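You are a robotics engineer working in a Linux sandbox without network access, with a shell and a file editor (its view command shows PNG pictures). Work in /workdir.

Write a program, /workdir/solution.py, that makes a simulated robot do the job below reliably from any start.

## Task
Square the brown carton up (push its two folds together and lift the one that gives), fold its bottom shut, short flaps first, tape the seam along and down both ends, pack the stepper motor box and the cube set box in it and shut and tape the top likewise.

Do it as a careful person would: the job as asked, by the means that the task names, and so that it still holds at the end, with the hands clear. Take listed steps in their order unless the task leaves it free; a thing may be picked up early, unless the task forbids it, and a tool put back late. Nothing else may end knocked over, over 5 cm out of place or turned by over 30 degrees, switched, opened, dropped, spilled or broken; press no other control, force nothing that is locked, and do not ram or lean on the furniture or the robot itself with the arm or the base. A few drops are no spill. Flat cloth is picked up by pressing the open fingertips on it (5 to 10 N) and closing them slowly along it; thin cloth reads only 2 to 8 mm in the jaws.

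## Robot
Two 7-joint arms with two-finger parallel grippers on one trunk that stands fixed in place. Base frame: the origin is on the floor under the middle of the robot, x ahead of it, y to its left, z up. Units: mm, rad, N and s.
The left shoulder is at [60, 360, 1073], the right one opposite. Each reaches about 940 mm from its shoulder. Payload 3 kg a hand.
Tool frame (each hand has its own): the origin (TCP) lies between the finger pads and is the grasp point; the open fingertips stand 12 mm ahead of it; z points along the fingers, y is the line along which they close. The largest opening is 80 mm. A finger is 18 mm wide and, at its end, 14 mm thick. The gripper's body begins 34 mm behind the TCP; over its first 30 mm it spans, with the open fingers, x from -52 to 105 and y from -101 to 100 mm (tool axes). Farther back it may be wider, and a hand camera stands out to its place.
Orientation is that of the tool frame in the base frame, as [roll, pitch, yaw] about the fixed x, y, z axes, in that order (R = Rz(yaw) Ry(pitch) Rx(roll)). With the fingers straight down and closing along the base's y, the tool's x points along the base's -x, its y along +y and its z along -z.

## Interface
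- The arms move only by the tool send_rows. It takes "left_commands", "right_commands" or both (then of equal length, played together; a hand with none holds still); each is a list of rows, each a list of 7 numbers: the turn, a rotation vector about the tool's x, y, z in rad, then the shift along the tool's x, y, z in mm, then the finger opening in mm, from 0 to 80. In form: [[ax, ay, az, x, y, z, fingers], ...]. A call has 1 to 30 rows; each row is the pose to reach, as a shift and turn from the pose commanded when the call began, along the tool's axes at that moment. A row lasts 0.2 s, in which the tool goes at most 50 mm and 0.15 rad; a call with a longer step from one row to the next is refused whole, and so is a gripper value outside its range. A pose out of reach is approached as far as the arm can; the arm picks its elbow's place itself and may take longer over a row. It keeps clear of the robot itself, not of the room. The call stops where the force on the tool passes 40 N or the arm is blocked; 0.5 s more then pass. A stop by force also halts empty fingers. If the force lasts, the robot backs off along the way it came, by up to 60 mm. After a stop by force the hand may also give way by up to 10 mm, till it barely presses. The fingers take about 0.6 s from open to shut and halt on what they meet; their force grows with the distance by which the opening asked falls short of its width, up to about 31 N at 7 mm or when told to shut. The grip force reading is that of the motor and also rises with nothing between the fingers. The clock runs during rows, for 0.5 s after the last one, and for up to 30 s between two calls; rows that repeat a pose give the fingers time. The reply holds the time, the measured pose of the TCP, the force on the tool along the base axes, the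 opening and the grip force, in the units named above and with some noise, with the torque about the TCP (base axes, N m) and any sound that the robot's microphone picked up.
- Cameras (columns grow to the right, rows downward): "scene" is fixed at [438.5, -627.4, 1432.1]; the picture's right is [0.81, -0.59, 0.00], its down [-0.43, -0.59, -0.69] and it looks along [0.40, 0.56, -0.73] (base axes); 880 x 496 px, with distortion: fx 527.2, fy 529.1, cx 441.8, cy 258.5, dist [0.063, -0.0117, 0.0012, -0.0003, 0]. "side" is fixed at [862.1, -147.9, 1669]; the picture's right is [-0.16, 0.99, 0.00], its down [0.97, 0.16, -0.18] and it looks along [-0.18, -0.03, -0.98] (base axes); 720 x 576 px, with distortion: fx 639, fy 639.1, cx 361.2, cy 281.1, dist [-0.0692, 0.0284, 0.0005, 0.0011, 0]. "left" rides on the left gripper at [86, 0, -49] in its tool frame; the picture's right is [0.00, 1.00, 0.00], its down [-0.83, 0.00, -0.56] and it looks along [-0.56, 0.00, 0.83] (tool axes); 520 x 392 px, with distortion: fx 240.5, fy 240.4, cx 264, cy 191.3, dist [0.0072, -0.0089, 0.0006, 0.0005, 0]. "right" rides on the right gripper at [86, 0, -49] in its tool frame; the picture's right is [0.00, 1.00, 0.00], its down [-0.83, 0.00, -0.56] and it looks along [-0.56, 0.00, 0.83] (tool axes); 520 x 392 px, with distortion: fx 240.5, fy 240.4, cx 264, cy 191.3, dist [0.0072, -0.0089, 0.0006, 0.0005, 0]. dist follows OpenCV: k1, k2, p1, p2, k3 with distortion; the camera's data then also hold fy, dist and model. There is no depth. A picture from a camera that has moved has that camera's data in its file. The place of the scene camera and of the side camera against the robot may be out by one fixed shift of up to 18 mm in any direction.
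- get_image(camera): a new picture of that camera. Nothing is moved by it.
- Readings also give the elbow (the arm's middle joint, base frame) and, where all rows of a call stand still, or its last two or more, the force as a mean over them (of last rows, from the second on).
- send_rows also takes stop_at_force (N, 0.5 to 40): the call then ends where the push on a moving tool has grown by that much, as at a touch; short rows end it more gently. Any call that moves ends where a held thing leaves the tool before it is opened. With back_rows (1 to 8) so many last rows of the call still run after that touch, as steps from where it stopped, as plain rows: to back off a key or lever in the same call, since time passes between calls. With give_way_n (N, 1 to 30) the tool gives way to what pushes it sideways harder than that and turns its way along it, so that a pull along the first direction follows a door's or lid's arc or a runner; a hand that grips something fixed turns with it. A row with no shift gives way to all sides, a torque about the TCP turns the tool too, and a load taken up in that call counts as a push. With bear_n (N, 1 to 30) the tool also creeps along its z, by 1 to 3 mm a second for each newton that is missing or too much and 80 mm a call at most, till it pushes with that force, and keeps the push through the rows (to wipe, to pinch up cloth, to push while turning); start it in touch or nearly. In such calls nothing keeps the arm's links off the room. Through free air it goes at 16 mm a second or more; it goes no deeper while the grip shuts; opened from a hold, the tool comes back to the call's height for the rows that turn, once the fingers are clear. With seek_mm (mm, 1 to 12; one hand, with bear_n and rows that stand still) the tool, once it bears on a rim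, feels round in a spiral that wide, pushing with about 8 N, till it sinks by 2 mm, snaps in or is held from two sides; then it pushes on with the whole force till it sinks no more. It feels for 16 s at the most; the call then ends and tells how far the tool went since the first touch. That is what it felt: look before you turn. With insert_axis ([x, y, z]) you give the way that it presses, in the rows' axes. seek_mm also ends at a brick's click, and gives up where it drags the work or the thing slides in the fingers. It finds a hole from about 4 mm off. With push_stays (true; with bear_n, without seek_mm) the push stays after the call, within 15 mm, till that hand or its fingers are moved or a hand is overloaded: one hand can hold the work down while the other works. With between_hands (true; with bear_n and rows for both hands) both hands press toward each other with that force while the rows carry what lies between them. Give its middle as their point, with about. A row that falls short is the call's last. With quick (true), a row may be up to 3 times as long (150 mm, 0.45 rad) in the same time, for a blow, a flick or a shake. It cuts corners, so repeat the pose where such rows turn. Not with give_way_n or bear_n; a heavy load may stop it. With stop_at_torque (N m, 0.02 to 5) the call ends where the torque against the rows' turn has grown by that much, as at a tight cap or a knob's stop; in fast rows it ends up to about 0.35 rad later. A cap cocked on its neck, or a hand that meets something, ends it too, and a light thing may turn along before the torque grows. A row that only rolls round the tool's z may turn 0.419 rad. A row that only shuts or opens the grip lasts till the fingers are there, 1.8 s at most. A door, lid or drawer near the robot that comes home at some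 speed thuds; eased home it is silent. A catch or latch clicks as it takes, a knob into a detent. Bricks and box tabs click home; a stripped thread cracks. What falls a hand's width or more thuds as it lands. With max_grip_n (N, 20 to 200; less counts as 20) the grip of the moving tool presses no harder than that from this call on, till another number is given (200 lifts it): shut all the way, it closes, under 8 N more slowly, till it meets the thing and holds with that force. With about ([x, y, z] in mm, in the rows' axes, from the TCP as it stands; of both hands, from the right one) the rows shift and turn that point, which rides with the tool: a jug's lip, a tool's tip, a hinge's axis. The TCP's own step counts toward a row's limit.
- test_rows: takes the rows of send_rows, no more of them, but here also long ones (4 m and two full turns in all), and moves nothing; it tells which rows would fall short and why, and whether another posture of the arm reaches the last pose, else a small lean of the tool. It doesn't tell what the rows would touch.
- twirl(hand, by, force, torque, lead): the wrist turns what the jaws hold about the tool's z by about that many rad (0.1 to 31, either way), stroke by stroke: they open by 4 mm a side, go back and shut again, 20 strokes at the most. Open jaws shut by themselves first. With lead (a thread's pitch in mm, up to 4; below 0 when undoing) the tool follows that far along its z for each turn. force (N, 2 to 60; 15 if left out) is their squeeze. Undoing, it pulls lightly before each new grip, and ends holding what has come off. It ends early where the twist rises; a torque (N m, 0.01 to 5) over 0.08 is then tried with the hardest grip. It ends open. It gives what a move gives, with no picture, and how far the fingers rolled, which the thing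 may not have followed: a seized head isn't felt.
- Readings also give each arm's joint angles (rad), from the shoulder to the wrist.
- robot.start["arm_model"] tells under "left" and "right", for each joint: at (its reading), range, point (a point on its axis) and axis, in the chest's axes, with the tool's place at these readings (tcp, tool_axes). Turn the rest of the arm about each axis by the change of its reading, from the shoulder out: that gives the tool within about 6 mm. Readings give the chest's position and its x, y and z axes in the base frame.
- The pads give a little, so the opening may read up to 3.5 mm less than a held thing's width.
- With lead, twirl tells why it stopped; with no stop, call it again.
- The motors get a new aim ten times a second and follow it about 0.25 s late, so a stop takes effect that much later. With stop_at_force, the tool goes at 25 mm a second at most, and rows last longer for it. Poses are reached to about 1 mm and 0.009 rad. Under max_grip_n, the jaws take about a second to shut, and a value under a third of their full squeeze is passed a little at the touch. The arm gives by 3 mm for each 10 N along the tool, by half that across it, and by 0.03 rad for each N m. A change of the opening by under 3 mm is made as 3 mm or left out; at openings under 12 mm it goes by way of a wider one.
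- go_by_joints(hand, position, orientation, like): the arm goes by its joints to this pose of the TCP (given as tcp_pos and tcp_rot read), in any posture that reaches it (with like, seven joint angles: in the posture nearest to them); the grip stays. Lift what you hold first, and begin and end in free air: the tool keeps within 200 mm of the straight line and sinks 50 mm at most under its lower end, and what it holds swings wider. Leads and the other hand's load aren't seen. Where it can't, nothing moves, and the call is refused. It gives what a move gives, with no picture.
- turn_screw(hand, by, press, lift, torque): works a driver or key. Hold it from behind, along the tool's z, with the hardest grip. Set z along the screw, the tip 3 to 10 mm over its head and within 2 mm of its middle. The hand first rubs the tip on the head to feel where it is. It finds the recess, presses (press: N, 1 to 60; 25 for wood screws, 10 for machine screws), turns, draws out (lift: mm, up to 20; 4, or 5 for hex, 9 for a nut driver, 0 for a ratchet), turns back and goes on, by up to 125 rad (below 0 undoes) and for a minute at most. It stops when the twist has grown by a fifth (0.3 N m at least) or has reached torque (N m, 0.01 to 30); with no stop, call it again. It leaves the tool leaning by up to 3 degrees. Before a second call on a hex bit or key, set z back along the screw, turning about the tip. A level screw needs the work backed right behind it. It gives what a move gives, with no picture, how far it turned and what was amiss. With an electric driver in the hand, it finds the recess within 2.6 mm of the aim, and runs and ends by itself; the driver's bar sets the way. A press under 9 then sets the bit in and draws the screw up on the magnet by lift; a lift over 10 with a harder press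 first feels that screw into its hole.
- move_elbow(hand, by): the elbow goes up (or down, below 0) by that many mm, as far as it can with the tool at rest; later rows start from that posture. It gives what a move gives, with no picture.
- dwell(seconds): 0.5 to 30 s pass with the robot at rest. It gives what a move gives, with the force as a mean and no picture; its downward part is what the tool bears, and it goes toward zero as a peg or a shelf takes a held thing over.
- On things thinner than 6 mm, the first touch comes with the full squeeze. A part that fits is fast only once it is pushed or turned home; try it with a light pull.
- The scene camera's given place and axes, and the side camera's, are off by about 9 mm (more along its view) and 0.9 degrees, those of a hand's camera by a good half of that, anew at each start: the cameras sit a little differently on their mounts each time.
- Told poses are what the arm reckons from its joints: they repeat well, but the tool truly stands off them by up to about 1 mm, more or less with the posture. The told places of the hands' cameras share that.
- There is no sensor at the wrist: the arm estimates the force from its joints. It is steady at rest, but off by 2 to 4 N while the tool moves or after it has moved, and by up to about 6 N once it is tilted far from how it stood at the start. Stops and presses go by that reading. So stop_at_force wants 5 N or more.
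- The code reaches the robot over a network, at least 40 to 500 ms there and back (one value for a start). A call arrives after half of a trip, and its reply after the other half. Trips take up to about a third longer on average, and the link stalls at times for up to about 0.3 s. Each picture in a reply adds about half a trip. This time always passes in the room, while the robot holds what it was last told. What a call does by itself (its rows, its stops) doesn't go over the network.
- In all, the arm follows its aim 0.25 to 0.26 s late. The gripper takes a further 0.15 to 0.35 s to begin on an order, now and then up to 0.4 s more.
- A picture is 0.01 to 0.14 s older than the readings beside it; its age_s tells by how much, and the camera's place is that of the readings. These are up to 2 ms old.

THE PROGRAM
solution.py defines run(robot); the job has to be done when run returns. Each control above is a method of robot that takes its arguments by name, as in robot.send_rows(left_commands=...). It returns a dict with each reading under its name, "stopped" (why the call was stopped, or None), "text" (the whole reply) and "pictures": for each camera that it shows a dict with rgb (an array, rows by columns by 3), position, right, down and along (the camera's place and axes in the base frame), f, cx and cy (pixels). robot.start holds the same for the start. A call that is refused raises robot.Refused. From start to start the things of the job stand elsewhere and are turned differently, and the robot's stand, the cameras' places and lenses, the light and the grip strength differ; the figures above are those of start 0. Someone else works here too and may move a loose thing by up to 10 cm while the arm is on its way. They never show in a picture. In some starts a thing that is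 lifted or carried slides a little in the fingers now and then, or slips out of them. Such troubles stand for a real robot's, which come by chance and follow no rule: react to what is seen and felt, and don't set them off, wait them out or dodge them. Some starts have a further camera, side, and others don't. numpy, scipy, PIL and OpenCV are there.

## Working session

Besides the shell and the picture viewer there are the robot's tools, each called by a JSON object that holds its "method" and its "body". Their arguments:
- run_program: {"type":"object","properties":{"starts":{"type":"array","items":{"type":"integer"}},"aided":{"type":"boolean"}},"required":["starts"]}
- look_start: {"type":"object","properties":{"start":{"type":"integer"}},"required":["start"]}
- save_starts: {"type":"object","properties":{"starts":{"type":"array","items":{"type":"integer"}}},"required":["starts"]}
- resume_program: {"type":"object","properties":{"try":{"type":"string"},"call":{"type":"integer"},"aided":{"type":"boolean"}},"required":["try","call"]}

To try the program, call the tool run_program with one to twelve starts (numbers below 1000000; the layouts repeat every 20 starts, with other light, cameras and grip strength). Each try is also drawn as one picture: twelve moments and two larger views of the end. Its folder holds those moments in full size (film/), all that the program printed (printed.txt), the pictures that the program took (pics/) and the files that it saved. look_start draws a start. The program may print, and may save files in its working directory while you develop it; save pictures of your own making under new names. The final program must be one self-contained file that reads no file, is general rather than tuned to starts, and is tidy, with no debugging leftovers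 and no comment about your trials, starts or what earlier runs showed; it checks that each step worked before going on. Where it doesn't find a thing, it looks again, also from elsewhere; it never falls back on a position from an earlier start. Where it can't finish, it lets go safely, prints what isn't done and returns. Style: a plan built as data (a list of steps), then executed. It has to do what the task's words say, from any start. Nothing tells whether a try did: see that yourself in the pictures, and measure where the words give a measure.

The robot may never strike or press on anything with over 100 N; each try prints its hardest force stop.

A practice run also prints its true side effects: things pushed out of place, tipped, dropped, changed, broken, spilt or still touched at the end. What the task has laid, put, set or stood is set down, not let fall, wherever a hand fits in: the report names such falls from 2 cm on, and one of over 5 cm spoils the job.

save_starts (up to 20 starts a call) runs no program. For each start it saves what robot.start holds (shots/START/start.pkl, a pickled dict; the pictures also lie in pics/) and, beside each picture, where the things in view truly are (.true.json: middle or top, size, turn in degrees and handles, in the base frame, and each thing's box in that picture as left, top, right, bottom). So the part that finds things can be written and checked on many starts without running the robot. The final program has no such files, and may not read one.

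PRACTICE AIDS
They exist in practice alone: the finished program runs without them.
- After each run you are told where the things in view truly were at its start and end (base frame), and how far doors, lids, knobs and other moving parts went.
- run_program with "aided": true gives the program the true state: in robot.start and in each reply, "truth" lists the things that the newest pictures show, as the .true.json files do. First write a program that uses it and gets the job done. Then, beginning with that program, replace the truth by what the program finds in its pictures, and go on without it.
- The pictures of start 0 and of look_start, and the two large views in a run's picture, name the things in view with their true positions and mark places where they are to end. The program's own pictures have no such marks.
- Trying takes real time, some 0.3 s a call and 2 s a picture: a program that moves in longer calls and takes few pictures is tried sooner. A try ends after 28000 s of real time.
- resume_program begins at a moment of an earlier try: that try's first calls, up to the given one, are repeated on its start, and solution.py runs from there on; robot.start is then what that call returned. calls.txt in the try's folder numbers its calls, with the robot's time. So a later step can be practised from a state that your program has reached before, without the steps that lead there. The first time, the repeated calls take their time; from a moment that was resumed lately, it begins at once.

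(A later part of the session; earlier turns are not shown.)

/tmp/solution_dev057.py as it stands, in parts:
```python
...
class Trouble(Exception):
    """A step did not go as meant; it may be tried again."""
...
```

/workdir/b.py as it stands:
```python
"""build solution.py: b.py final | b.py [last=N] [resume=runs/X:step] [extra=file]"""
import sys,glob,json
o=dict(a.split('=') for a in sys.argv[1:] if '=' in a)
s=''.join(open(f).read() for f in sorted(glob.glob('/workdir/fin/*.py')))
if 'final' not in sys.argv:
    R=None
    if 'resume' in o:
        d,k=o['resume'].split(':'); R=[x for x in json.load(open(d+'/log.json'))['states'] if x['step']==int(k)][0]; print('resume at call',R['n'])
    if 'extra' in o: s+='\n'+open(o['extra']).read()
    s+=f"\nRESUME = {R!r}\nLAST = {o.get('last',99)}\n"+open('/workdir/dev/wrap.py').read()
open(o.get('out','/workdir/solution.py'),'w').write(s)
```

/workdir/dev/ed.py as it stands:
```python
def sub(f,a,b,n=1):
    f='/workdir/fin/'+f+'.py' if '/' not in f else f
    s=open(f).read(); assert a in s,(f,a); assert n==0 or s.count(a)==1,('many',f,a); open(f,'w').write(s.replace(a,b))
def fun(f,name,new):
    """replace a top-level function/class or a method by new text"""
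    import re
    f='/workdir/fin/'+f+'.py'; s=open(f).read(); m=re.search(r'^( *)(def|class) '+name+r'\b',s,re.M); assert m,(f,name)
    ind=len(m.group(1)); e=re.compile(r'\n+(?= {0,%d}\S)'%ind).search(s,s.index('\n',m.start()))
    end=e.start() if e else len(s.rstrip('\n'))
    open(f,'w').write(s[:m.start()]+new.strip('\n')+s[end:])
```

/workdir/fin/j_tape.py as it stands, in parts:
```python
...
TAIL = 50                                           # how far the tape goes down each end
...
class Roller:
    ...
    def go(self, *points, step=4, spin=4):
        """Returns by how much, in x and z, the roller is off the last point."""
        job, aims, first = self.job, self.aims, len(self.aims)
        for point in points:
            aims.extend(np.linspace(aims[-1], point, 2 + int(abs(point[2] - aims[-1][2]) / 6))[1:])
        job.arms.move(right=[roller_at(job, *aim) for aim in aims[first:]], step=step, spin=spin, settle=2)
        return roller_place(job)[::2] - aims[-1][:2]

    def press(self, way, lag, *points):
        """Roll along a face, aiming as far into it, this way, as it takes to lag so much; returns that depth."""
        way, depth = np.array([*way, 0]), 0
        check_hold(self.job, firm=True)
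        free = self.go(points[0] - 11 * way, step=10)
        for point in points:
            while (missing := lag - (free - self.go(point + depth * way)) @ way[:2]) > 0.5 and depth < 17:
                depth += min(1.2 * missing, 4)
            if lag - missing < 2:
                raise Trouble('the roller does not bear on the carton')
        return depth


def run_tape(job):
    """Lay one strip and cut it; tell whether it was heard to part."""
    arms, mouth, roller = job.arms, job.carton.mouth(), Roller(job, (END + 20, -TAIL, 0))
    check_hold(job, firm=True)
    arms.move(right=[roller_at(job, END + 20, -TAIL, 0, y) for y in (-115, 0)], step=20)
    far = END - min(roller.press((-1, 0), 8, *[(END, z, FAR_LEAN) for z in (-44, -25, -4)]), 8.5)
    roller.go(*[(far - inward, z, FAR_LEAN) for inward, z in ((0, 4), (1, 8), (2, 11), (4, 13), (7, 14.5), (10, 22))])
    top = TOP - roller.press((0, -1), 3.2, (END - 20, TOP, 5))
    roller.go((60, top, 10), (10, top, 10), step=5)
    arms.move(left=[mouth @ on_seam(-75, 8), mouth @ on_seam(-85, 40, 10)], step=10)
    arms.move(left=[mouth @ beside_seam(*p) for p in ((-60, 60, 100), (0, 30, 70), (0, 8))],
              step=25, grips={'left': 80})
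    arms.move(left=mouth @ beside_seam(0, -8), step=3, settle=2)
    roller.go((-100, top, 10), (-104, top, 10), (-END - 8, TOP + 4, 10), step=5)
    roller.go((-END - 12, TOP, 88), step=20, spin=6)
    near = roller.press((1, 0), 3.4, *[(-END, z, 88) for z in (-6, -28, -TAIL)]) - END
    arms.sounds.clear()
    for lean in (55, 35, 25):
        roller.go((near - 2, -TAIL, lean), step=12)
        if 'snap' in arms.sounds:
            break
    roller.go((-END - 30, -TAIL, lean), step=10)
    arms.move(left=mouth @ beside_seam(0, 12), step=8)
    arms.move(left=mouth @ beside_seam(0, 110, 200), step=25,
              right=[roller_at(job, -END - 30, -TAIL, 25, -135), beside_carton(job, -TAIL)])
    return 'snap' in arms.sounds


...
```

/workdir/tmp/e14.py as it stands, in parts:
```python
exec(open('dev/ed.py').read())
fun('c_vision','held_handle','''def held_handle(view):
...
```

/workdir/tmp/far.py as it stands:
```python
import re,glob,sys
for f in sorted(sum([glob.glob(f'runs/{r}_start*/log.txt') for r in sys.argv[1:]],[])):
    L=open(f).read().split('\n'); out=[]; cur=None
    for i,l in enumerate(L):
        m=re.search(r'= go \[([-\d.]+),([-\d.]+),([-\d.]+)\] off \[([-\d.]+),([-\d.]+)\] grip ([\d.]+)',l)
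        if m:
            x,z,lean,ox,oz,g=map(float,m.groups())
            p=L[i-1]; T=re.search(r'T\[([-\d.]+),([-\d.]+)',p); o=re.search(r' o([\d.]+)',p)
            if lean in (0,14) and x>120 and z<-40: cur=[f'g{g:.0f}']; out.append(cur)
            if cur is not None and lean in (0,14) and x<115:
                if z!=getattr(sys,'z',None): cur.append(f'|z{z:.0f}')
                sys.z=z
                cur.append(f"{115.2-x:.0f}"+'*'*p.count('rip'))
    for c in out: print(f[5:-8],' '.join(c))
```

```bash
cd /workdir && cat runs/058_start65/printed.txt | tail -5 | cut -c1-200; python tmp/far.py 058; grep -n "= go \[" -B1 runs/058_start65/log.txt | cut -c1-220 | head -40; tail -8 runs/058_start65/log.txt | cut -c1-200
```

```text
058_start65 g22 |z-44 4 8* 11 12 15 17 |z-25 17* |z-4 17 |z22 18
39-#229 440s  go press run_tape tape l[615,-58,919] e[0.3,-1.3,4.5] F[-2,2,7] o45.6 r[796,-93,1049] e[0.1,0.2,-0.5] F[0,1,-4] o22.0 T[-0.22,0.12,-0.07] 
40:#229 = go [126.2,-44,14] off [-0.1,-0.5] grip 22.5
41-#230 442s  go press run_tape tape l[615,-58,919] e[0.3,-1.3,4.5] F[-2,2,7] o45.6 r[785,-91,1049] e[-0.1,-0.3,-0] F[0,1,-5] o22.0 
42:#230 = go [115.2,-44,14] off [0.5,0] grip 21.9
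43-#231 443s  go press run_tape tape l[615,-58,919] e[0.3,-1.3,4.5] F[-3,2,7] o45.6 r[782,-90,1049] e[0.6,-0.4,0.1] F[2,1,-5] o22.0 T[-0.29,-0.53,-0.09] 
44:#231 = go [111.2,-44,14] off [3.8,0.3] grip 22.1
45-#232 444s  go press run_tape tape l[614,-58,919] e[-0.2,-1.2,4.5] F[-4,2,6] o45.6 r[779,-90,1050] e[1.1,-0.6,0.7] F[5,-0,-6] o22.0 T[-0.16,-0.73,-0.18] heard: rip 
46:#232 = go [107.2,-44,14] off [5.5,1] grip 22.2
47-#233 446s  go press run_tape tape l[614,-58,919] e[-0.8,-1,4.6] F[-5,4,7] o45.6 r[777,-89,1050] e[2.1,-0.4,0.8] F[6,-0,-5] o22.2 T[-0.31,-0.71,-0.23] 
48:#233 = go [104.3,-44,14] off [6.7,1.2] grip 21.6
49-#234 447s  go press run_tape tape l[614,-58,919] e[-0.9,-1,4.6] F[-5,4,7] o45.6 r[776,-89,1050] e[2.2,-0.4,1] F[6,0,-5] o22.4 T[-0.25,-0.71,-0.13] 
50:#234 = go [102.9,-44,14] off [6,1.3] grip 22.1
51-#235 448s  go press run_tape tape l[614,-58,919] e[-0.8,-1.1,4.6] F[-5,3,7] o45.6 r[773,-89,1050] e[1.6,-0.9,0.8] F[6,1,-4] o22.8 T[-0.33,-0.7,-0.25] 
52:#235 = go [100.6,-44,14] off [5.6,1.1] grip 22.4
53-#236 449s  go press run_tape tape l[614,-58,919] e[-0.7,-1.1,4.5] F[-4,3,7] o45.6 r[771,-88,1050] e[2.3,-0.5,0.7] F[6,0,-4] o23.2 T[-0.33,-0.78,-0.19] 
54:#236 = go [97.9,-44,14] off [6,1] grip 21.9
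55-#237 451s  go press run_tape tape l[614,-58,919] e[-0.4,-1.1,4.5] F[-3,3,6] o45.6 r[770,-87,1068] e[1.2,-0.1,-0.6] F[3,0,-5] o23.2 T[-0.32,-0.62,-0.24] heard: rip 
56:#237 = go [97.9,-25,14] off [3.9,-0.4] grip 22.2
57-#238 453s  go press run_tape tape l[614,-58,919] e[-0.4,-1.1,4.4] F[-3,3,6] o45.6 r[769,-88,1090] e[0.7,-0.5,0.3] F[3,-1,-4] o23.2 T[-0.34,-0.64,-0.16] 
58:#238 = go [97.9,-4,14] off [3.7,0.5] grip 22.5
59-#239 456s  go run_tape tape l[614,-58,919] e[-0.3,-1.1,4.3] F[-2,4,6] o45.6 T[-0.3,-0.02,-0.11] r[768,-87,1115] e[0.1,-0.1,-0.3] F[-0,1,-6] o22.0 
60:#239 = go [96.7,22,14] off [-0.4,-0.3] grip 22.2
--
63-#241 458s  go press run_tape tape l[614,-58,919] e[-0.3,-1.2,4.5] F[-2,4,6] o45.6 T[-0.28,-0.04,-0.09] r[795,-92,1117] e[-0.1,0.5,-0.5] F[-0,0,-6] o22.0 
64:#241 = go [95.2,24.6,5] off [0.4,-0.6] grip 22.2
65-#242 460s  go press run_tape tape r[795,-92,1107] e[0,0.4,0.6] F[1,0,-3] o22.0 T[-0.36,-0.15,-0.02] 
66:#242 = go [95.2,13.6,5] off [0.4,0.6] grip 21.6
67-#243 461s  go press run_tape tape r[795,-93,1106] e[-0.2,-0,2.3] F[1,0,2] o22.0 T[-0.39,-0.11,0.01] heard: rip 
68:#243 = go [95.2,11.1,5] off [0.2,2.3] grip 21.8
69-#244 466s  go run_tape tape r[695,-73,1107] e[-0,-0.2,2.4] F[0,-0,3] o22.0 T[-0.17,-0.19,0.07] heard: rip, rip, rip 
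70:#244 = go [10,11.1,10] off [0.9,2.4] grip 22.1
--
74-#248 482s  go run_tape tape l[697,-13,919] e[0.5,-0.3,8.6] F[-5,3,13] o80.0 T[-0.35,0.12,0.1] r[564,-47,1111] e[-0.5,-0.1,0.1] F[2,-0,-5] o22.0 heard: rip, rip, rip 
75:#248 = go [-123.2,17.6,10] off [-0.8,0.1] grip 22.5
76-#249 488s  go run_tape tape l[697,-14,919] e[0.6,-0.6,8.6] F[-5,3,12] o80.0 T[-0.41,0.11,0.09] r[377,-9,957] e[-0.5,0.4,-0.1] F[-0,2,-4] o22.0 T[-0.35,0.04,-0.18] 
77:#249 = go [-127.2,13.6,88] off [-0.6,-0.3] grip 22.4
--
80-#251 490s  go press run_tape tape l[697,-14,919] e[0.6,-0.6,8.6] F[-5,3,12] o80.0 T[-0.43,0.15,0.07] r[378,-10,937] e[-0.3,0.3,0] F[-1,1,-4] o22.0 T[-0.3,0.14,-0.16] 
81:#251 = go [-126.2,-6,88] off [-0.4,-0] grip 21.7
82-#252 492s  go press run_tape tape l[698,-13,918] e[1.1,-0.4,8.4] F[-2,2,13] o80.0 T[-0.39,0.27,0.03] r[388,-12,937] e[-1,0.7,-0.4] F[-4,2,-5] o22.0 T[-0.2,0.14,-0.28] heard: rip 
#283 555s  travel look see_carton check_carton chec l[603,27,1042] e[0.2,-0.3,-0.8] F[0,3,-3] o80.0 T[-0.42,0.02,-0.01] r[749,-181,1043] e[0.2,0.3,-0.4] F[0,-0,-1] o80.0 
#284 pic left look see_carton check_carton check_tape  C[685.5,-70,856] y170.0 t90 w88 b(90,95,90,96) S[795,247,765] y0.0 Q[595,247,755] y0.0
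#285 pic right look see_carton check_carton check_tape  C[685.5,-70,856] y170.0 t90 w88 b(90,95,90,96) S[795,247,765] y0.0 Q[595,247,755] y0.0
#285 = find_carton C[685.7,-70.4] y-10.1 w88.5 f[91,91,85,90] r0 p0 b741.3 0.6s
#285 = tape_shown (1.00 1.00 1.00) 0.0s
#286 560s  travel rest let_go withdraw withdraw l[499,360,1080] e[-0.6,-0.1,0.4] F[-3,2,-2] o80.0 T[-0.39,-0.25,0.08] r[500,-360,1080] e[0.1,0.4,0.5] F[-1,-1,-1] o80.0 
#287 561s go_b ease withdraw withdraw l[500,360,1080] e[-0.3,-0.2,0.2] F[-2,2,-2] o80.0 T[-0.33,-0.12,0.08] r[500,-360,1080] e[0.4,0.5,0.3] F[-0,-1,-1] o80.0 
#288 562s go_b ease withdraw withdraw l[500,360,1080] e[-0.4,-0.2,0.2] F[-2,2,-2] o80.0 T[-0.31,-0.12,0.06] r[500,-360,1080] e[0.4,0.5,0.2] F[-0,-1,-1] o80.0 
```

```bash
cd /workdir && python - <<'E'
exec(open('dev/ed.py').read())
sub('j_tape',"""            if lag - missing < 2:
                raise Trouble('the roller does not bear on the carton')
""","""            if lag - missing < 2:
                raise Trouble('the roller does not bear on the carton')
            if missing > 0.5:       # weak jaws are pried open: they press harder in a fresh push than while rolling
                self.go(point + (depth - 8) * way, point + depth * way)
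""")
sub('j_tape',"for z in (-44, -25, -4)","for z in (6 - TAIL, -25, -5)")
E
python b.py && sed -n 95,135p fin/j_tape.py
```

```text
    def __init__(self, job, start):
        self.job, self.aims = job, [np.array(start)]

    def go(self, *points, step=4, spin=4):
        """Returns by how much, in x and z, the roller is off the last point."""
        job, aims, first = self.job, self.aims, len(self.aims)
        for point in points:
            aims.extend(np.linspace(aims[-1], point, 2 + int(abs(point[2] - aims[-1][2]) / 6))[1:])
        job.arms.move(right=[roller_at(job, *aim) for aim in aims[first:]], step=step, spin=spin, settle=2)
        return roller_place(job)[::2] - aims[-1][:2]

    def press(self, way, lag, *points):
        """Roll along a face, aiming as far into it, this way, as it takes to lag so much; returns that depth."""
        way, depth = np.array([*way, 0]), 0
        check_hold(self.job, firm=True)
        free = self.go(points[0] - 11 * way, step=10)
        for point in points:
            while (missing := lag - (free - self.go(point + depth * way)) @ way[:2]) > 0.5 and depth < 17:
                depth += min(1.2 * missing, 4)
            if lag - missing < 2:
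                raise Trouble('the roller does not bear on the carton')
            if missing > 0.5:       # weak jaws are pried open: they press harder in a fresh push than while rolling
                self.go(point + (depth - 8) * way, point + depth * way)
        return depth


def run_tape(job):
    """Lay one strip and cut it; tell whether it was heard to part."""
    arms, mouth, roller = job.arms, job.carton.mouth(), Roller(job, (END + 20, -TAIL, 0))
    check_hold(job, firm=True)
    arms.move(right=[roller_at(job, END + 20, -TAIL, 0, y) for y in (-115, 0)], step=20)
    far = END - min(roller.press((-1, 0), 8, *[(END, z, FAR_LEAN) for z in (6 - TAIL, -25, -5)]), 8.5)
    roller.go(*[(far - inward, z, FAR_LEAN) for inward, z in ((0, 4), (1, 8), (2, 11), (4, 13), (7, 14.5), (10, 22))])
    top = TOP - roller.press((0, -1), 3.2, (END - 20, TOP, 5))
    roller.go((60, top, 10), (10, top, 10), step=5)
    arms.move(left=[mouth @ on_seam(-75, 8), mouth @ on_seam(-85, 40, 10)], step=10)
    arms.move(left=[mouth @ beside_seam(*p) for p in ((-60, 60, 100), (0, 30, 70), (0, 8))],
              step=25, grips={'left': 80})
    arms.move(left=mouth @ beside_seam(0, -8), step=3, settle=2)
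    roller.go((-100, top, 10), (-104, top, 10), (-END - 8, TOP + 4, 10), step=5)
```

{"method": "run_program", "body": {"starts": [65,70,45,50,43,51], "aided": true}}

```text
start 65: the program ran to its end; ended at 1022 s after 506 calls; force stops 0; side effects: none; picture: runs/059_start65/film.png
truly, at the start (base frame, mm): brown carton middle [723.0, -179.0, 742.0], turned -98.0 degrees; stepper motor box middle [770.0, -10.0, 765.0], turned 113.0 degrees; brown carton inside top [683.0, -174.0, 813.0], turned -98.0 degrees; cube set box middle [680.0, 98.0, 755.0], turned 0.0 degrees; brown carton back bottom flap middle [623.0, -307.0, 751.0], turned to 0.0 degrees (shut 90.0, open 0.0); brown carton back wall middle [704.0, -318.0, 751.0], turned to 178.0 degrees (shut 90.0, open 0.0); brown carton back top flap middle [785.0, -329.0, 751.0], turned to 0.0 degrees (shut 90.0, open 0.0); brown carton front bottom flap middle [642.0, -169.0, 742.0], turned to 0.0 degrees (shut 90.0, open 0.0); brown carton left bottom flap middle [650.0, -139.0, 748.0], turned to 0.0 degrees (shut 90.0, open 0.0); brown carton left wall middle [727.0, -150.0, 748.0], turned to 2.0 degrees (shut 90.0, open 0.0); brown carton front top flap middle [803.0, -190.0, 742.0], turned to 0.0 degrees (shut 90.0, open 0.0); brown carton left top flap middle [803.0, -160.0, 748.0], turned to 0.0 degrees (shut 90.0, open 0.0)
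truly, at the end (base frame, mm): brown carton middle [698.0, 2.0, 787.0], turned -10.0 degrees; stepper motor box middle [647.0, -66.0, 772.0], turned -11.0 degrees; brown carton inside top [685.0, -69.0, 748.0], turned -10.0 degrees; cube set box middle [723.0, -86.0, 762.0], turned -11.0 degrees; brown carton back top flap middle [683.0, -106.0, 833.0], turned to 90.0 degrees (shut 90.0, open 0.0); brown carton back wall middle [677.0, -141.0, 787.0], turned to 92.1 degrees (shut 90.0, open 0.0); brown carton left top flap middle [623.0, -57.0, 829.0], turned to 89.9 degrees (shut 90.0, open 0.0); brown carton left wall middle [587.0, -52.0, 787.0], turned to 87.9 degrees (shut 90.0, open 0.0)
truly, parts that move: brown carton back bottom flap turns from 90 (shut) to 0 (open) degrees: 0 at the start, -50 to 90.5 on the way, 90 at the end; brown carton back wall turns from 90 (shut) to 0 (open) degrees: 178 at the start, 45 to 178 on the way, 92.1 at the end; brown carton back top flap turns from 90 (shut) to 0 (open) degrees: 0 at the start, -70.2 to 91.3 on the way, 90 at the end; brown carton front bottom flap turns from 90 (shut) to 0 (open) degrees: 0 at the start, -52.8 to 90.5 on the way, 90 at the end; brown carton left bottom flap turns from 90 (shut) to 0 (open) degrees: 0 at the start, 0 to 154.4 on the way, 89.7 at the end; brown carton left wall turns from 90 (shut) to 0 (open) degrees: 2 at the start, 2 to 135 on the way, 87.9 at the end; brown carton front top flap turns from 90 (shut) to 0 (open) degrees: 0 at the start, -61.5 to 90.3 on the way, 90.3 at the end; brown carton left top flap turns from 90 (shut) to 0 (open) degrees: 0 at the start, 0 to 115.6 on the way, 89.9 at the end
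#506 The carton is packed, shut and taped.

start 70: the program ran to its end; ended at 1622 s after 808 calls; force stops 0; side effects: none; picture: runs/059_start70/film.png
truly, at the start (base frame, mm): brown carton middle [744.0, -113.0, 742.0], turned -119.0 degrees; stepper motor box middle [759.0, 201.0, 765.0], turned 37.0 degrees; brown carton inside top [710.0, -93.0, 813.0], turned -119.0 degrees; cube set box middle [782.0, 96.0, 755.0], turned 37.0 degrees; brown carton back bottom flap middle [605.0, -195.0, 751.0], turned to 0.0 degrees (shut 90.0, open 0.0); brown carton right bottom flap middle [594.0, -223.0, 744.0], turned to -0.0 degrees (shut 90.0, open 0.0); brown carton back wall middle [676.0, -235.0, 751.0], turned to 178.0 degrees (shut 90.0, open 0.0); brown carton right wall middle [661.0, -261.0, 744.0], turned to 2.0 degrees (shut 90.0, open 0.0); brown carton front bottom flap middle [673.0, -73.0, 742.0], turned to 0.0 degrees (shut 90.0, open 0.0); brown carton left bottom flap middle [692.0, -49.0, 748.0], turned to 0.0 degrees (shut 90.0, open 0.0); brown carton back top flap middle [747.0, -274.0, 751.0], turned to 0.0 degrees (shut 90.0, open 0.0); brown carton right top flap middle [729.0, -299.0, 744.0], turned to -0.0 degrees (shut 90.0, open 0.0); brown carton left wall middle [759.0, -86.0, 748.0], turned to 2.0 degrees (shut 90.0, open 0.0); brown carton front top flap middle [815.0, -152.0, 742.0], turned to 0.0 degrees (shut 90.0, open 0.0); brown carton left top flap middle [827.0, -124.0, 748.0], turned to 0.0 degrees (shut 90.0, open 0.0)
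truly, at the end (base frame, mm): brown carton middle [690.0, 9.0, 787.0], turned -13.0 degrees; stepper motor box middle [639.0, -58.0, 772.0], turned 167.0 degrees; brown carton inside top [674.0, -61.0, 748.0], turned -13.0 degrees; cube set box middle [715.0, -74.0, 762.0], turned -12.0 degrees; brown carton back top flap middle [672.0, -97.0, 833.0], turned to 90.1 degrees (shut 90.0, open 0.0); brown carton back wall middle [664.0, -132.0, 787.0], turned to 92.4 degrees (shut 90.0, open 0.0); brown carton left top flap middle [613.0, -45.0, 829.0], turned to 90.0 degrees (shut 90.0, open 0.0); brown carton left wall middle [578.0, -39.0, 787.0], turned to 87.6 degrees (shut 90.0, open 0.0); brown carton right top flap middle [741.0, -77.0, 829.0], turned to 90.0 degrees (shut 90.0, open 0.0)
truly, parts that move: brown carton back bottom flap turns from 90 (shut) to 0 (open) degrees: 0 at the start, -54.2 to 90.6 on the way, 90 at the end; brown carton right bottom flap turns from 90 (shut) to 0 (open) degrees: -0 at the start, -0 to 157.6 on the way, 89.7 at the end; brown carton back wall turns from 90 (shut) to 0 (open) degrees: 178 at the start, 45 to 178 on the way, 92.4 at the end; brown carton right wall turns from 90 (shut) to 0 (open) degrees: 2 at the start, 2 to 135 on the way, 87.6 at the end; brown carton front bottom flap turns from 90 (shut) to 0 (open) degrees: 0 at the start, -53 to 90.5 on the way, 90 at the end; brown carton left bottom flap turns from 90 (shut) to 0 (open) degrees: 0 at the start, 0 to 156.2 on the way, 89.7 at the end; brown carton back top flap turns from 90 (shut) to 0 (open) degrees: 0 at the start, -71 to 91.3 on the way, 90.1 at the end; brown carton right top flap turns from 90 (shut) to 0 (open) degrees: -0 at the start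, -0 to 124.4 on the way, 90 at the end
#280 Trouble (check the bottom tape): the tape does not cover the seam and both ends.
#371 Trouble (check the bottom tape): the tape does not cover the seam and both ends.
#465 Trouble (check the bottom tape): the tape does not cover the seam and both ends.
#640 Trouble (pack the cube set box): the cube set box is not where it was.
#774 Trouble (putting the gun down): stopped in row 9 (right hand): the held thing left the tool.
#808 The carton is packed, shut and taped.

start 45: the program ran to its end; ended at 1204 s after 573 calls; force stops 0; side effects: none; picture: runs/059_start45/film.png
truly, at the start (base frame, mm): brown carton middle [723.0, -180.0, 742.0], turned -98.0 degrees; stepper motor box middle [770.0, -10.0, 765.0], turned 113.0 degrees; brown carton inside top [683.0, -174.0, 813.0], turned -98.0 degrees; cube set box middle [680.0, 98.0, 755.0], turned 0.0 degrees; brown carton back bottom flap middle [623.0, -307.0, 751.0], turned to 0.0 degrees (shut 90.0, open 0.0); brown carton right bottom flap middle [623.0, -338.0, 744.0], turned to -0.0 degrees (shut 90.0, open 0.0); brown carton back wall middle [704.0, -318.0, 751.0], turned to 178.0 degrees (shut 90.0, open 0.0); brown carton right wall middle [700.0, -348.0, 744.0], turned to 2.0 degrees (shut 90.0, open 0.0); brown carton front bottom flap middle [642.0, -169.0, 742.0], turned to 0.0 degrees (shut 90.0, open 0.0); brown carton left bottom flap middle [650.0, -140.0, 748.0], turned to 0.0 degrees (shut 90.0, open 0.0); brown carton right top flap middle [777.0, -359.0, 744.0], turned to -0.0 degrees (shut 90.0, open 0.0); brown carton left wall middle [727.0, -150.0, 748.0], turned to 2.0 degrees (shut 90.0, open 0.0); brown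 carton back top flap middle [784.0, -329.0, 751.0], turned to 0.0 degrees (shut 90.0, open 0.0)
truly, at the end (base frame, mm): brown carton middle [687.0, 11.0, 787.0], turned -12.0 degrees; stepper motor box middle [636.0, -58.0, 772.0], turned 168.0 degrees; brown carton inside top [673.0, -59.0, 748.0], turned -12.0 degrees; cube set box middle [713.0, -79.0, 762.0], turned -13.0 degrees; brown carton back top flap middle [669.0, -96.0, 833.0], turned to 90.1 degrees (shut 90.0, open 0.0); brown carton back wall middle [662.0, -130.0, 787.0], turned to 91.8 degrees (shut 90.0, open 0.0); brown carton left top flap middle [610.0, -45.0, 829.0], turned to 89.9 degrees (shut 90.0, open 0.0); brown carton left wall middle [575.0, -39.0, 787.0], turned to 88.2 degrees (shut 90.0, open 0.0); brown carton right top flap middle [739.0, -74.0, 829.0], turned to 89.9 degrees (shut 90.0, open 0.0)
truly, parts that move: brown carton back bottom flap turns from 90 (shut) to 0 (open) degrees: 0 at the start, -51.8 to 90.6 on the way, 90 at the end; brown carton right bottom flap turns from 90 (shut) to 0 (open) degrees: -0 at the start, -0 to 158.1 on the way, 89.7 at the end; brown carton back wall turns from 90 (shut) to 0 (open) degrees: 178 at the start, 45 to 178 on the way, 91.8 at the end; brown carton right wall turns from 90 (shut) to 0 (open) degrees: 2 at the start, 2 to 135 on the way, 88.2 at the end; brown carton front bottom flap turns from 90 (shut) to 0 (open) degrees: 0 at the start, -49.5 to 90.5 on the way, 90 at the end; brown carton left bottom flap turns from 90 (shut) to 0 (open) degrees: 0 at the start, 0 to 156.7 on the way, 89.7 at the end; brown carton right top flap turns from 90 (shut) to 0 (open) degrees: -0 at the start, -0 to 123 on the way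, 89.9 at the end; brown carton left wall turns from 90 (shut) to 0 (open) degrees: 2 at the start, 2 to 135 on the way, 88.2 at the end
#268 Trouble (check the bottom tape): the tape does not cover the seam and both ends.
#573 The carton is packed, shut and taped.

start 50: the program ran to its end; ended at 1179 s after 584 calls; force stops 0; side effects: none; picture: runs/059_start50/film.png
truly, at the start (base frame, mm): brown carton middle [744.0, -113.0, 742.0], turned -119.0 degrees; stepper motor box middle [759.0, 201.0, 765.0], turned 37.0 degrees; brown carton inside top [710.0, -93.0, 813.0], turned -119.0 degrees; cube set box middle [782.0, 96.0, 755.0], turned 37.0 degrees; brown carton right bottom flap middle [594.0, -223.0, 744.0], turned to -0.0 degrees (shut 90.0, open 0.0); brown carton back bottom flap middle [605.0, -195.0, 751.0], turned to 0.0 degrees (shut 90.0, open 0.0); brown carton right wall middle [661.0, -261.0, 744.0], turned to 2.0 degrees (shut 90.0, open 0.0); brown carton back wall middle [676.0, -235.0, 751.0], turned to 178.0 degrees (shut 90.0, open 0.0); brown carton right top flap middle [729.0, -299.0, 744.0], turned to -0.0 degrees (shut 90.0, open 0.0); brown carton back top flap middle [747.0, -274.0, 751.0], turned to 0.0 degrees (shut 90.0, open 0.0); brown carton front bottom flap middle [673.0, -73.0, 742.0], turned to 0.0 degrees (shut 90.0, open 0.0); brown carton left bottom flap middle [692.0, -49.0, 748.0], turned to 0.0 degrees (shut 90.0, open 0.0); brown carton left wall middle [759.0, -86.0, 748.0], turned to 2.0 degrees (shut 90.0, open 0.0); brown carton front top flap middle [815.0, -152.0, 742.0], turned to 0.0 degrees (shut 90.0, open 0.0); brown carton left top flap middle [827.0, -124.0,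 748.0], turned to 0.0 degrees (shut 90.0, open 0.0)
truly, at the end (base frame, mm): brown carton middle [689.0, 11.0, 787.0], turned -13.0 degrees; stepper motor box middle [637.0, -57.0, 772.0], turned -13.0 degrees; brown carton inside top [673.0, -59.0, 748.0], turned -13.0 degrees; cube set box middle [714.0, -78.0, 762.0], turned -13.0 degrees; brown carton back top flap middle [671.0, -95.0, 833.0], turned to 90.1 degrees (shut 90.0, open 0.0); brown carton back wall middle [663.0, -130.0, 787.0], turned to 92.6 degrees (shut 90.0, open 0.0); brown carton left top flap middle [612.0, -44.0, 829.0], turned to 90.0 degrees (shut 90.0, open 0.0); brown carton left wall middle [576.0, -38.0, 787.0], turned to 87.4 degrees (shut 90.0, open 0.0); brown carton right top flap middle [740.0, -75.0, 829.0], turned to 90.0 degrees (shut 90.0, open 0.0)
truly, parts that move: brown carton right bottom flap turns from 90 (shut) to 0 (open) degrees: -0 at the start, -0 to 157.8 on the way, 89.7 at the end; brown carton back bottom flap turns from 90 (shut) to 0 (open) degrees: 0 at the start, -51.8 to 90.5 on the way, 90 at the end; brown carton right wall turns from 90 (shut) to 0 (open) degrees: 2 at the start, 2 to 135 on the way, 87.4 at the end; brown carton back wall turns from 90 (shut) to 0 (open) degrees: 178 at the start, 45 to 178 on the way, 92.6 at the end; brown carton right top flap turns from 90 (shut) to 0 (open) degrees: -0 at the start, -0 to 124.6 on the way, 90 at the end; brown carton back top flap turns from 90 (shut) to 0 (open) degrees: 0 at the start, -74.5 to 91.3 on the way, 90.1 at the end; brown carton front bottom flap turns from 90 (shut) to 0 (open) degrees: 0 at the start, -52.7 to 90.5 on the way, 90 at the end; brown carton left bottom flap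 turns from 90 (shut) to 0 (open) degrees: 0 at the start, 0 to 156.8 on the way, 89.7 at the end
#281 Trouble (check the bottom tape): the tape does not cover the seam and both ends.
#584 The carton is packed, shut and taped.

start 43: the program ran to its end; ended at 1316 s after 554 calls; force stops 0; side effects: none; picture: runs/059_start43/film.png
truly, at the start (base frame, mm): brown carton middle [709.0, -204.0, 742.0], turned -66.0 degrees; stepper motor box middle [837.0, 6.0, 765.0], turned -178.0 degrees; brown carton inside top [673.0, -220.0, 813.0], turned -66.0 degrees; cube set box middle [739.0, -8.0, 755.0], turned -96.0 degrees; brown carton left bottom flap middle [626.0, -207.0, 748.0], turned to 0.0 degrees (shut 90.0, open 0.0); brown carton front bottom flap middle [635.0, -236.0, 742.0], turned to 0.0 degrees (shut 90.0, open 0.0); brown carton back bottom flap middle [691.0, -365.0, 751.0], turned to 0.0 degrees (shut 90.0, open 0.0); brown carton left wall middle [697.0, -176.0, 748.0], turned to 2.0 degrees (shut 90.0, open 0.0); brown carton right bottom flap middle [706.0, -391.0, 744.0], turned to -0.0 degrees (shut 90.0, open 0.0); brown carton back wall middle [765.0, -332.0, 751.0], turned to 178.0 degrees (shut 90.0, open 0.0); brown carton right wall middle [777.0, -360.0, 744.0], turned to 2.0 degrees (shut 90.0, open 0.0); brown carton left top flap middle [768.0, -145.0, 748.0], turned to 0.0 degrees (shut 90.0, open 0.0); brown carton front top flap middle [784.0, -171.0, 742.0], turned to 0.0 degrees (shut 90.0, open 0.0); brown carton back top flap middle [840.0, -299.0, 751.0], turned to 0.0 degrees (shut 90.0, open 0.0)
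truly, at the end (base frame, mm): brown carton middle [696.0, 1.0, 787.0], turned -10.0 degrees; stepper motor box middle [645.0, -66.0, 772.0], turned 169.0 degrees; brown carton inside top [683.0, -70.0, 748.0], turned -10.0 degrees; cube set box middle [728.0, -83.0, 762.0], turned 169.0 degrees; brown carton back top flap middle [683.0, -106.0, 833.0], turned to 90.1 degrees (shut 90.0, open 0.0); brown carton back wall middle [677.0, -141.0, 787.0], turned to 92.7 degrees (shut 90.0, open 0.0); brown carton left top flap middle [621.0, -57.0, 829.0], turned to 90.0 degrees (shut 90.0, open 0.0); brown carton left wall middle [586.0, -52.0, 787.0], turned to 87.3 degrees (shut 90.0, open 0.0); brown carton right top flap middle [751.0, -83.0, 829.0], turned to 90.0 degrees (shut 90.0, open 0.0)
truly, parts that move: brown carton left bottom flap turns from 90 (shut) to 0 (open) degrees: 0 at the start, 0 to 158 on the way, 89.7 at the end; brown carton front bottom flap turns from 90 (shut) to 0 (open) degrees: 0 at the start, -55.6 to 90.5 on the way, 90 at the end; brown carton back bottom flap turns from 90 (shut) to 0 (open) degrees: 0 at the start, -52.8 to 90.5 on the way, 90 at the end; brown carton left wall turns from 90 (shut) to 0 (open) degrees: 2 at the start, 2 to 135 on the way, 87.3 at the end; brown carton right bottom flap turns from 90 (shut) to 0 (open) degrees: -0 at the start, -0 to 157.2 on the way, 89.7 at the end; brown carton back wall turns from 90 (shut) to 0 (open) degrees: 178 at the start, 45 to 178 on the way, 92.7 at the end; brown carton right wall turns from 90 (shut) to 0 (open) degrees: 2 at the start, 2 to 135 on the way, 87.3 at the end; brown carton left top flap turns from 90 (shut) to 0 (open) degrees: 0 at the start, 0 to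 115.6 on the way, 90 at the end
#343 Trouble (pack the stepper motor box): the grip on the stepper motor box is bad.
#554 The carton is packed, shut and taped.

start 51: the program ran to its end; ended at 1022 s after 491 calls; force stops 0; side effects: none; picture: runs/059_start51/film.png
truly, at the start (base frame, mm): brown carton middle [728.0, -37.0, 742.0], turned -101.0 degrees; stepper motor box middle [777.0, 125.0, 765.0], turned 148.0 degrees; brown carton inside top [689.0, -29.0, 813.0], turned -101.0 degrees; cube set box middle [738.0, 232.0, 755.0], turned -112.0 degrees; brown carton right bottom flap middle [619.0, -189.0, 744.0], turned to -0.0 degrees (shut 90.0, open 0.0); brown carton back bottom flap middle [621.0, -158.0, 751.0], turned to 0.0 degrees (shut 90.0, open 0.0); brown carton right wall middle [695.0, -204.0, 744.0], turned to 2.0 degrees (shut 90.0, open 0.0); brown carton back wall middle [701.0, -174.0, 751.0], turned to 178.0 degrees (shut 90.0, open 0.0); brown carton right top flap middle [771.0, -219.0, 744.0], turned to -0.0 degrees (shut 90.0, open 0.0); red tape gun middle [739.0, -426.0, 769.0], turned 11.0 degrees; brown carton back top flap middle [780.0, -190.0, 751.0], turned to 0.0 degrees (shut 90.0, open 0.0); brown carton front bottom flap middle [648.0, -21.0, 742.0], turned to 0.0 degrees (shut 90.0, open 0.0); brown carton left bottom flap middle [658.0, 8.0, 748.0], turned to 0.0 degrees (shut 90.0, open 0.0); brown carton left wall middle [734.0, -8.0, 748.0], turned to 2.0 degrees (shut 90.0, open 0.0); brown carton front top flap middle [808.0, -53.0, 742.0], turned to 0.0 degrees (shut 90.0, open 0.0); brown carton left top flap middle [810.0, -23.0, 748.0], turned to 0.0 degrees (shut 90.0,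 open 0.0)
truly, at the end (base frame, mm): brown carton middle [699.0, 1.0, 787.0], turned -10.0 degrees; stepper motor box middle [647.0, -68.0, 772.0], turned 170.0 degrees; brown carton inside top [686.0, -70.0, 748.0], turned -10.0 degrees; cube set box middle [726.0, -84.0, 762.0], turned 171.0 degrees; brown carton back top flap middle [680.0, -106.0, 833.0], turned to 90.1 degrees (shut 90.0, open 0.0); brown carton back wall middle [674.0, -141.0, 787.0], turned to 90.6 degrees (shut 90.0, open 0.0); brown carton left top flap middle [621.0, -58.0, 829.0], turned to 90.0 degrees (shut 90.0, open 0.0); red tape gun middle [740.0, -427.0, 769.0], turned 11.0 degrees; brown carton left wall middle [586.0, -52.0, 787.0], turned to 89.4 degrees (shut 90.0, open 0.0)
truly, parts that move: brown carton right bottom flap turns from 90 (shut) to 0 (open) degrees: -0 at the start, -0 to 157.9 on the way, 89.7 at the end; brown carton back bottom flap turns from 90 (shut) to 0 (open) degrees: 0 at the start, -53 to 90.6 on the way, 90 at the end; brown carton right wall turns from 90 (shut) to 0 (open) degrees: 2 at the start, 2 to 135 on the way, 89.4 at the end; brown carton back wall turns from 90 (shut) to 0 (open) degrees: 178 at the start, 45 to 178 on the way, 90.6 at the end; brown carton right top flap turns from 90 (shut) to 0 (open) degrees: -0 at the start, -0 to 119 on the way, 90 at the end; brown carton back top flap turns from 90 (shut) to 0 (open) degrees: 0 at the start, -74.1 to 92 on the way, 90.1 at the end; brown carton front bottom flap turns from 90 (shut) to 0 (open) degrees: 0 at the start, -53.5 to 90.6 on the way, 90 at the end; brown carton left bottom flap turns from 90 (shut) to 0 (open) degrees: 0 at the start, 0 to 153.8 on the way, 89.7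 at the end
#491 The carton is packed, shut and taped.
```

```bash
cd /workdir; python tmp/far.py 059; for s in 65 70 45 50 43 51; do echo $s $(grep -h "= tape_shown" runs/059_start$s/log.txt | sed 's/= tape_shown//; s/0.0s//' | tr '\n' ' '); done
```

```text
059_start43 g43 |z-44 4 8 |z-25 8* 9 |z-5 9* 10 |z22 18*
059_start43 g43 |z-44 4* 7 |z-25 7* 8 |z-5 8* |z22 18*
059_start45 g23 |z-44 4 8 11 13 14 15 16 17 17 |z-25 17* 17 |z-5 17* 17 |z22 18
059_start45 g23 |z-44 4 8* 12 14 16 17 17 |z-25 17 17* |z-5 17* 17 |z22 18
059_start45 g24 |z-44 4 8 11* 13 15 16 17 17 |z-25 17* 17 |z-5 17* 17 |z22 18
059_start50 g24 |z-44 4 8 9 11 12 |z-25 12* 14 16 17 17 |z-5 17* 17 |z22 18
059_start50 g24 |z-44 4 7 9 |z-25 9* 10 |z-5 10* 12 |z22 18
059_start50 g24 |z-44 4 8* 12 15 17 17 |z-25 17* 17 |z-5 17* 17 |z22 18
059_start51 g31 |z-44 4 8* 9 |z-25 9* 10 |z-5 10* 11 |z22 18
059_start51 g31 |z-44 4 8* 9 |z-25 9* |z-5 9* |z22 18
059_start65 g22 |z-44 4 8* 11 13 15 16 18 18 |z-25 18 18* |z-5 18* 18 |z22 18
059_start65 g22 |z-44 4 6* 8 8 9 10 11 |z-25 11* 13 14 14 |z-5 14* 16 18 18 |z22 18
059_start70 g22 |z-44 4 8 9 11 12 12 |z-25 12* 15 16 18 18 |z-5 18* 18 |z22 18
059_start70 g22 |z-44 4 8 11 13 15 16 19 19 |z-25 19 19* |z-5 19* 19 |z22 18
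059_start70 g22 |z-44 4 8 10 11 12 14 15 16 16 |z-25 16 20* 20 |z-5 20* 20 |z22 18
059_start70 g22 |z-44 4 8 9 |z-25 9* 11 12 13 |z-5 13* 15 16 18 18 |z22 18
059_start70 g22 |z-44 4 8* 10 11 12 14 15 |z-25 15* 16 17 |z-5 17* 18 |z22 18
65 #266 (1.00 1.00 1.00) #503 (1.00 1.00 1.00)
70 #276 (0.80 1.00 1.00) #280 (0.80 1.00 1.00) #367 (0.80 1.00 1.00) #371 (0.80 1.00 1.00) #461 (0.80 1.00 1.00) #465 (0.80 1.00 1.00) #554 (1.00 1.00 1.00) #805 (1.00 1.00 1.00)
45 #264 (0.80 1.00 1.00) #268 (0.80 1.00 1.00) #353 (1.00 1.00 1.00) #570 (1.00 1.00 1.00)
50 #277 (0.80 1.00 1.00) #281 (0.80 1.00 1.00) #366 (1.00 1.00 1.00) #581 (1.00 1.00 1.00)
43 #280 (1.00 1.00 1.00) #551 (1.00 1.00 1.00)
51 #261 (1.00 1.00 1.00) #488 (1.00 1.00 1.00)
```

```bash
cd /workdir && python - <<'E'
exec(open('dev/ed.py').read())
sub('j_tape',"for z in (6 - TAIL, -25, -5)","for z in (-TAIL, -38, -21, -3)")
E
python b.py last=11 resume=runs/059_start70:9
```

```text
resume at call 185
```

{"method": "resume_program", "body": {"try": "059_start70", "call": 185, "aided": true}}

```text
start 70: the program ran to its end; ended at 1321 s after 577 calls; force stops 0; side effects: none; picture: runs/060_start70/film.png
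truly, at the start (base frame, mm): brown carton middle [744.0, -113.0, 742.0], turned -119.0 degrees; stepper motor box middle [759.0, 201.0, 765.0], turned 37.0 degrees; brown carton inside top [710.0, -93.0, 813.0], turned -119.0 degrees; cube set box middle [782.0, 96.0, 755.0], turned 37.0 degrees; brown carton back bottom flap middle [605.0, -195.0, 751.0], turned to 0.0 degrees (shut 90.0, open 0.0); brown carton right bottom flap middle [594.0, -223.0, 744.0], turned to -0.0 degrees (shut 90.0, open 0.0); brown carton back wall middle [676.0, -235.0, 751.0], turned to 178.0 degrees (shut 90.0, open 0.0); brown carton right wall middle [661.0, -261.0, 744.0], turned to 2.0 degrees (shut 90.0, open 0.0); brown carton front bottom flap middle [673.0, -73.0, 742.0], turned to 0.0 degrees (shut 90.0, open 0.0); brown carton left bottom flap middle [692.0, -49.0, 748.0], turned to 0.0 degrees (shut 90.0, open 0.0); brown carton back top flap middle [747.0, -274.0, 751.0], turned to 0.0 degrees (shut 90.0, open 0.0); brown carton right top flap middle [729.0, -299.0, 744.0], turned to -0.0 degrees (shut 90.0, open 0.0); brown carton left wall middle [759.0, -86.0, 748.0], turned to 2.0 degrees (shut 90.0, open 0.0); brown carton front top flap middle [815.0, -152.0, 742.0], turned to 0.0 degrees (shut 90.0, open 0.0); brown carton left top flap middle [827.0, -124.0, 748.0], turned to 0.0 degrees (shut 90.0, open 0.0)
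truly, at the end (base frame, mm): brown carton middle [702.0, 0.0, 856.0], turned 172.0 degrees; stepper motor box middle [596.0, 298.0, 765.0], turned 0.0 degrees; brown carton inside top [692.0, -72.0, 896.0], turned 172.0 degrees; cube set box middle [793.0, 297.0, 755.0], turned 0.0 degrees; brown carton back wall middle [678.0, -142.0, 856.0], turned to 91.8 degrees (shut 90.0, open 0.0); brown carton back bottom flap middle [683.0, -107.0, 902.0], turned to 90.3 degrees (shut 90.0, open 0.0); brown carton right bottom flap middle [624.0, -63.0, 895.0], turned to 95.1 degrees (shut 90.0, open 0.0); brown carton right wall middle [589.0, -57.0, 856.0], turned to 88.2 degrees (shut 90.0, open 0.0); brown carton back top flap middle [678.0, -142.0, 775.0], turned to 0.3 degrees (shut 90.0, open 0.0); brown carton front bottom flap middle [697.0, -36.0, 902.0], turned to 90.5 degrees (shut 90.0, open 0.0); brown carton left bottom flap middle [756.0, -79.0, 896.0], turned to 94.3 degrees (shut 90.0, open 0.0); brown carton right top flap middle [589.0, -57.0, 779.0], turned to 0.0 degrees (shut 90.0, open 0.0)
truly, parts that move: brown carton back bottom flap turns from 90 (shut) to 0 (open) degrees: 0 at the start, -54.2 to 90.6 on the way, 90.3 at the end; brown carton right bottom flap turns from 90 (shut) to 0 (open) degrees: -0 at the start, -0 to 157.6 on the way, 95.1 at the end; brown carton back wall turns from 90 (shut) to 0 (open) degrees: 178 at the start, 45 to 178 on the way, 91.8 at the end; brown carton right wall turns from 90 (shut) to 0 (open) degrees: 2 at the start, 2 to 135 on the way, 88.2 at the end; brown carton front bottom flap turns from 90 (shut) to 0 (open) degrees: 0 at the start, -53 to 90.5 on the way, 90.5 at the end; brown carton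 left bottom flap turns from 90 (shut) to 0 (open) degrees: 0 at the start, 0 to 156.2 on the way, 94.3 at the end; brown carton back top flap turns from 90 (shut) to 0 (open) degrees: 0 at the start, -1.3 to 2.2 on the way, 0.3 at the end; brown carton right top flap turns from 90 (shut) to 0 (open) degrees: -0 at the start, -0 to -0 on the way, 0 at the end
#282 Trouble (check the bottom tape): the tape does not cover the seam and both ends.
#355 Trouble (putting the gun down): stopped in row 3 (right hand): the held thing left the tool.
#528 Trouble (leave the gun in its place): a pose is out of reach.
#570 Trouble (check the bottom tape): the tape does not cover the seam and both ends.
#666 Trouble (check the bottom tape): the tape does not cover the seam and both ends.
#759 Trouble (check the bottom tape): the tape does not cover the seam and both ends.
#762 Not done: check the bottom tape; turn the carton over; spread the long top flaps; pack the stepper motor box; pack the cube set box; fold the short top flaps; fold the lo
```

```bash
cd /workdir && cp solution_052.py solution.py; python tmp/far.py 060; grep -h "= tape_shown" runs/060_start70/log.txt | sed 's/= tape_shown//; s/0.0s//' | tr '\n' ' '; echo; grep -n "= go \[" -B1 runs/060_start70/log.txt | cut -c1-220 | sed 's/l\[[^r]*r\[/r[/' | head -46
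```

```text
060_start70 g22 |z-50 4 8 9 10 10 11 |z-38 11 14 16 |z-21 16* 18 18 |z-3 18* 18 |z22 18
060_start70 g22 |z-50 4 8 9 10 11 12 |z-38 12 16 16 17 18 18 |z-21 18* 18 |z-3 18* 18 |z22 18
060_start70 g22 |z-50 4 8 10 11 12 14 15 15 16 17 17 |z-38 17 17 |z-21 17* 17 |z-3 17* 17 |z22 18
060_start70 g22 |z-50 4 8 10 11 12 13 |z-38 13 17 |z-21 17* 19 19 |z-3 19* 19 |z22 18
#278  (0.80 1.00 1.00)  #282  (0.80 1.00 1.00)  #566  (0.80 1.00 1.00)  #570  (0.80 1.00 1.00)  #662  (0.80 1.00 1.00)  #666  (0.80 1.00 1.00)  #755  (0.80 1.00 1.00)  #759  (0.80 1.00 1.00)  
39-#216 433s  go press run_tape tape r[796,-92,1041] e[-0.3,-0.1,-0.6] F[-1,-1,0] o22.1 T[-0.43,-0.01,-0.1] 
40:#216 = go [126.2,-50,14] off [-1.2,-0.7] grip 22.4
41-#217 434s  go press run_tape tape r[785,-89,1042] e[0.4,0.1,0.6] F[-0,-1,-2] o22.1 
42:#217 = go [115.2,-50,14] off [0.2,0.6] grip 21.8
43-#218 435s  go press run_tape tape r[782,-90,1041] e[0.8,-1.1,-0.2] F[0,-0,-2] o22.1 T[0.11,-0.63,-0.45] 
44:#218 = go [111.2,-50,14] off [3.5,-0.1] grip 22.2
45-#219 437s  go press run_tape tape r[779,-90,1042] e[1.5,-1.7,0.6] F[3,-0,-0] o22.1 T[-0.09,-0.82,-0.38] 
46:#219 = go [107.2,-50,14] off [5.8,0.9] grip 21.8
47-#220 438s  go press run_tape tape r[778,-89,1042] e[1.7,-1.5,0.4] F[3,-1,-0] o22.1 T[-0.07,-0.86,-0.38] 
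48:#220 = go [106,-50,14] off [6.3,0.7] grip 21.3
49-#221 439s  go press run_tape tape r[777,-89,1042] e[1.7,-1.8,0.4] F[3,-1,-0] o22.1 T[-0.04,-0.83,-0.35] 
50:#221 = go [105.4,-50,14] off [6.3,0.7] grip 22.4
51-#222 440s  go press run_tape tape r[776,-89,1042] e[1.6,-1.7,0.5] F[3,-1,-1] o22.3 T[-0.02,-0.83,-0.38] 
52:#222 = go [104.7,-50,14] off [6.2,0.8] grip 22.0
53-#223 442s  go press run_tape tape r[776,-89,1042] e[1.9,-1.7,0.6] F[3,-1,-1] o22.3 T[-0.02,-0.83,-0.33] 
54:#223 = go [103.9,-50,14] off [6.6,0.9] grip 22.1
55-#224 443s  go press run_tape tape r[775,-89,1053] e[1,-1.4,-0] F[1,-0,-5] o22.3 T[0.06,-0.65,-0.51] 
56:#224 = go [103.9,-38,14] off [4.3,0.2] grip 22.1
57-#225 444s  go press run_tape tape r[772,-88,1054] e[1.1,-1.1,0.4] F[2,-1,-3] o22.6 T[-0.01,-0.84,-0.47] 
58:#225 = go [100.9,-38,14] off [5.6,0.7] grip 22.2
59-#226 446s  go press run_tape tape r[771,-88,1053] e[1.8,-1.3,0.1] F[3,-1,-2] o22.8 T[0,-0.83,-0.38] 
60:#226 = go [99.4,-38,14] off [6.4,0.4] grip 21.5
61-#227 448s  go press run_tape tape r[770,-88,1071] e[0.6,-1.7,0.4] F[2,-2,-3] o22.8 T[-0.06,-0.67,-0.43] heard: rip 
62:#227 = go [99.4,-21,14] off [5,0.7] grip 21.8
63-#228 449s  go press run_tape tape r[768,-87,1070] e[1,-1,0.2] F[3,-2,-2] o22.8 T[-0.05,-0.84,-0.31] 
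64:#228 = go [97.1,-21,14] off [5.7,0.5] grip 21.7
65-#229 451s  go press run_tape tape r[768,-88,1071] e[0.8,-1.4,0.6] F[2,-1,-2] o22.8 T[-0.09,-0.86,-0.26] 
66:#229 = go [97.1,-21,14] off [5.4,0.9] grip 21.5
67-#230 453s  go press run_tape tape r[768,-88,1088] e[1.1,-1.5,-0.1] F[1,0,-3] o23.0 T[-0.28,-0.84,-0.51] heard: rip 
68:#230 = go [97.1,-3,14] off [5,0.1] grip 22.0
69-#231 455s  go press run_tape tape r[769,-87,1088] e[1.5,-1.1,0.2] F[3,0,-1] o23.0 T[-0.24,-0.93,-0.11] 
70:#231 = go [97.1,-3,14] off [5.6,0.5] grip 22.4
71-#232 458s  go run_tape tape r[767,-86,1113] e[0.1,-0.1,-0.1] F[-2,2,-3] o22.1 T[0.12,-0.06,-0.3] 
72:#232 = go [96.7,22,14] off [-0.8,-0.2] grip 21.8
--
75-#234 460s  go press run_tape tape r[795,-92,1115] e[0.1,-0.5,-0.2] F[-3,2,-3] o22.1 T[-0.26,-0.2,-0.29] 
76:#234 = go [95.2,24.6,5] off [0.3,-0.2] grip 21.7
77-#235 462s  go press run_tape tape r[795,-92,1107] e[0.2,-0.2,2.7] F[-1,1,5] o22.1 heard: rip 
78:#235 = go [95.2,13.6,5] off [0.6,2.6] grip 21.8
79-#236 467s  go run_tape tape r[695,-73,1108] e[0.1,-0.7,2.5] F[-1,0,6] o22.1 T[0.02,-0.28,-0.23] heard: rip, rip, rip 
80:#236 = go [10,13.6,10] off [1.3,2.5] grip 22.3
--
84-#240 483s  go run_tape tape r[563,-47,1110] e[-0.6,0.3,0.3] F[-1,2,-2] o22.1 heard: rip, rip, rip 
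85:#240 = go [-123.2,17.6,10] off [-0.8,0.3] grip 21.8
86-#241 489s  go run_tape tape r[376,-12,955] e[-0.4,-0.6,0.3] F[-2,0,-2] o22.1 
87:#241 = go [-127.2,13.6,88] off [-0.4,-0.4] grip 22.3
```

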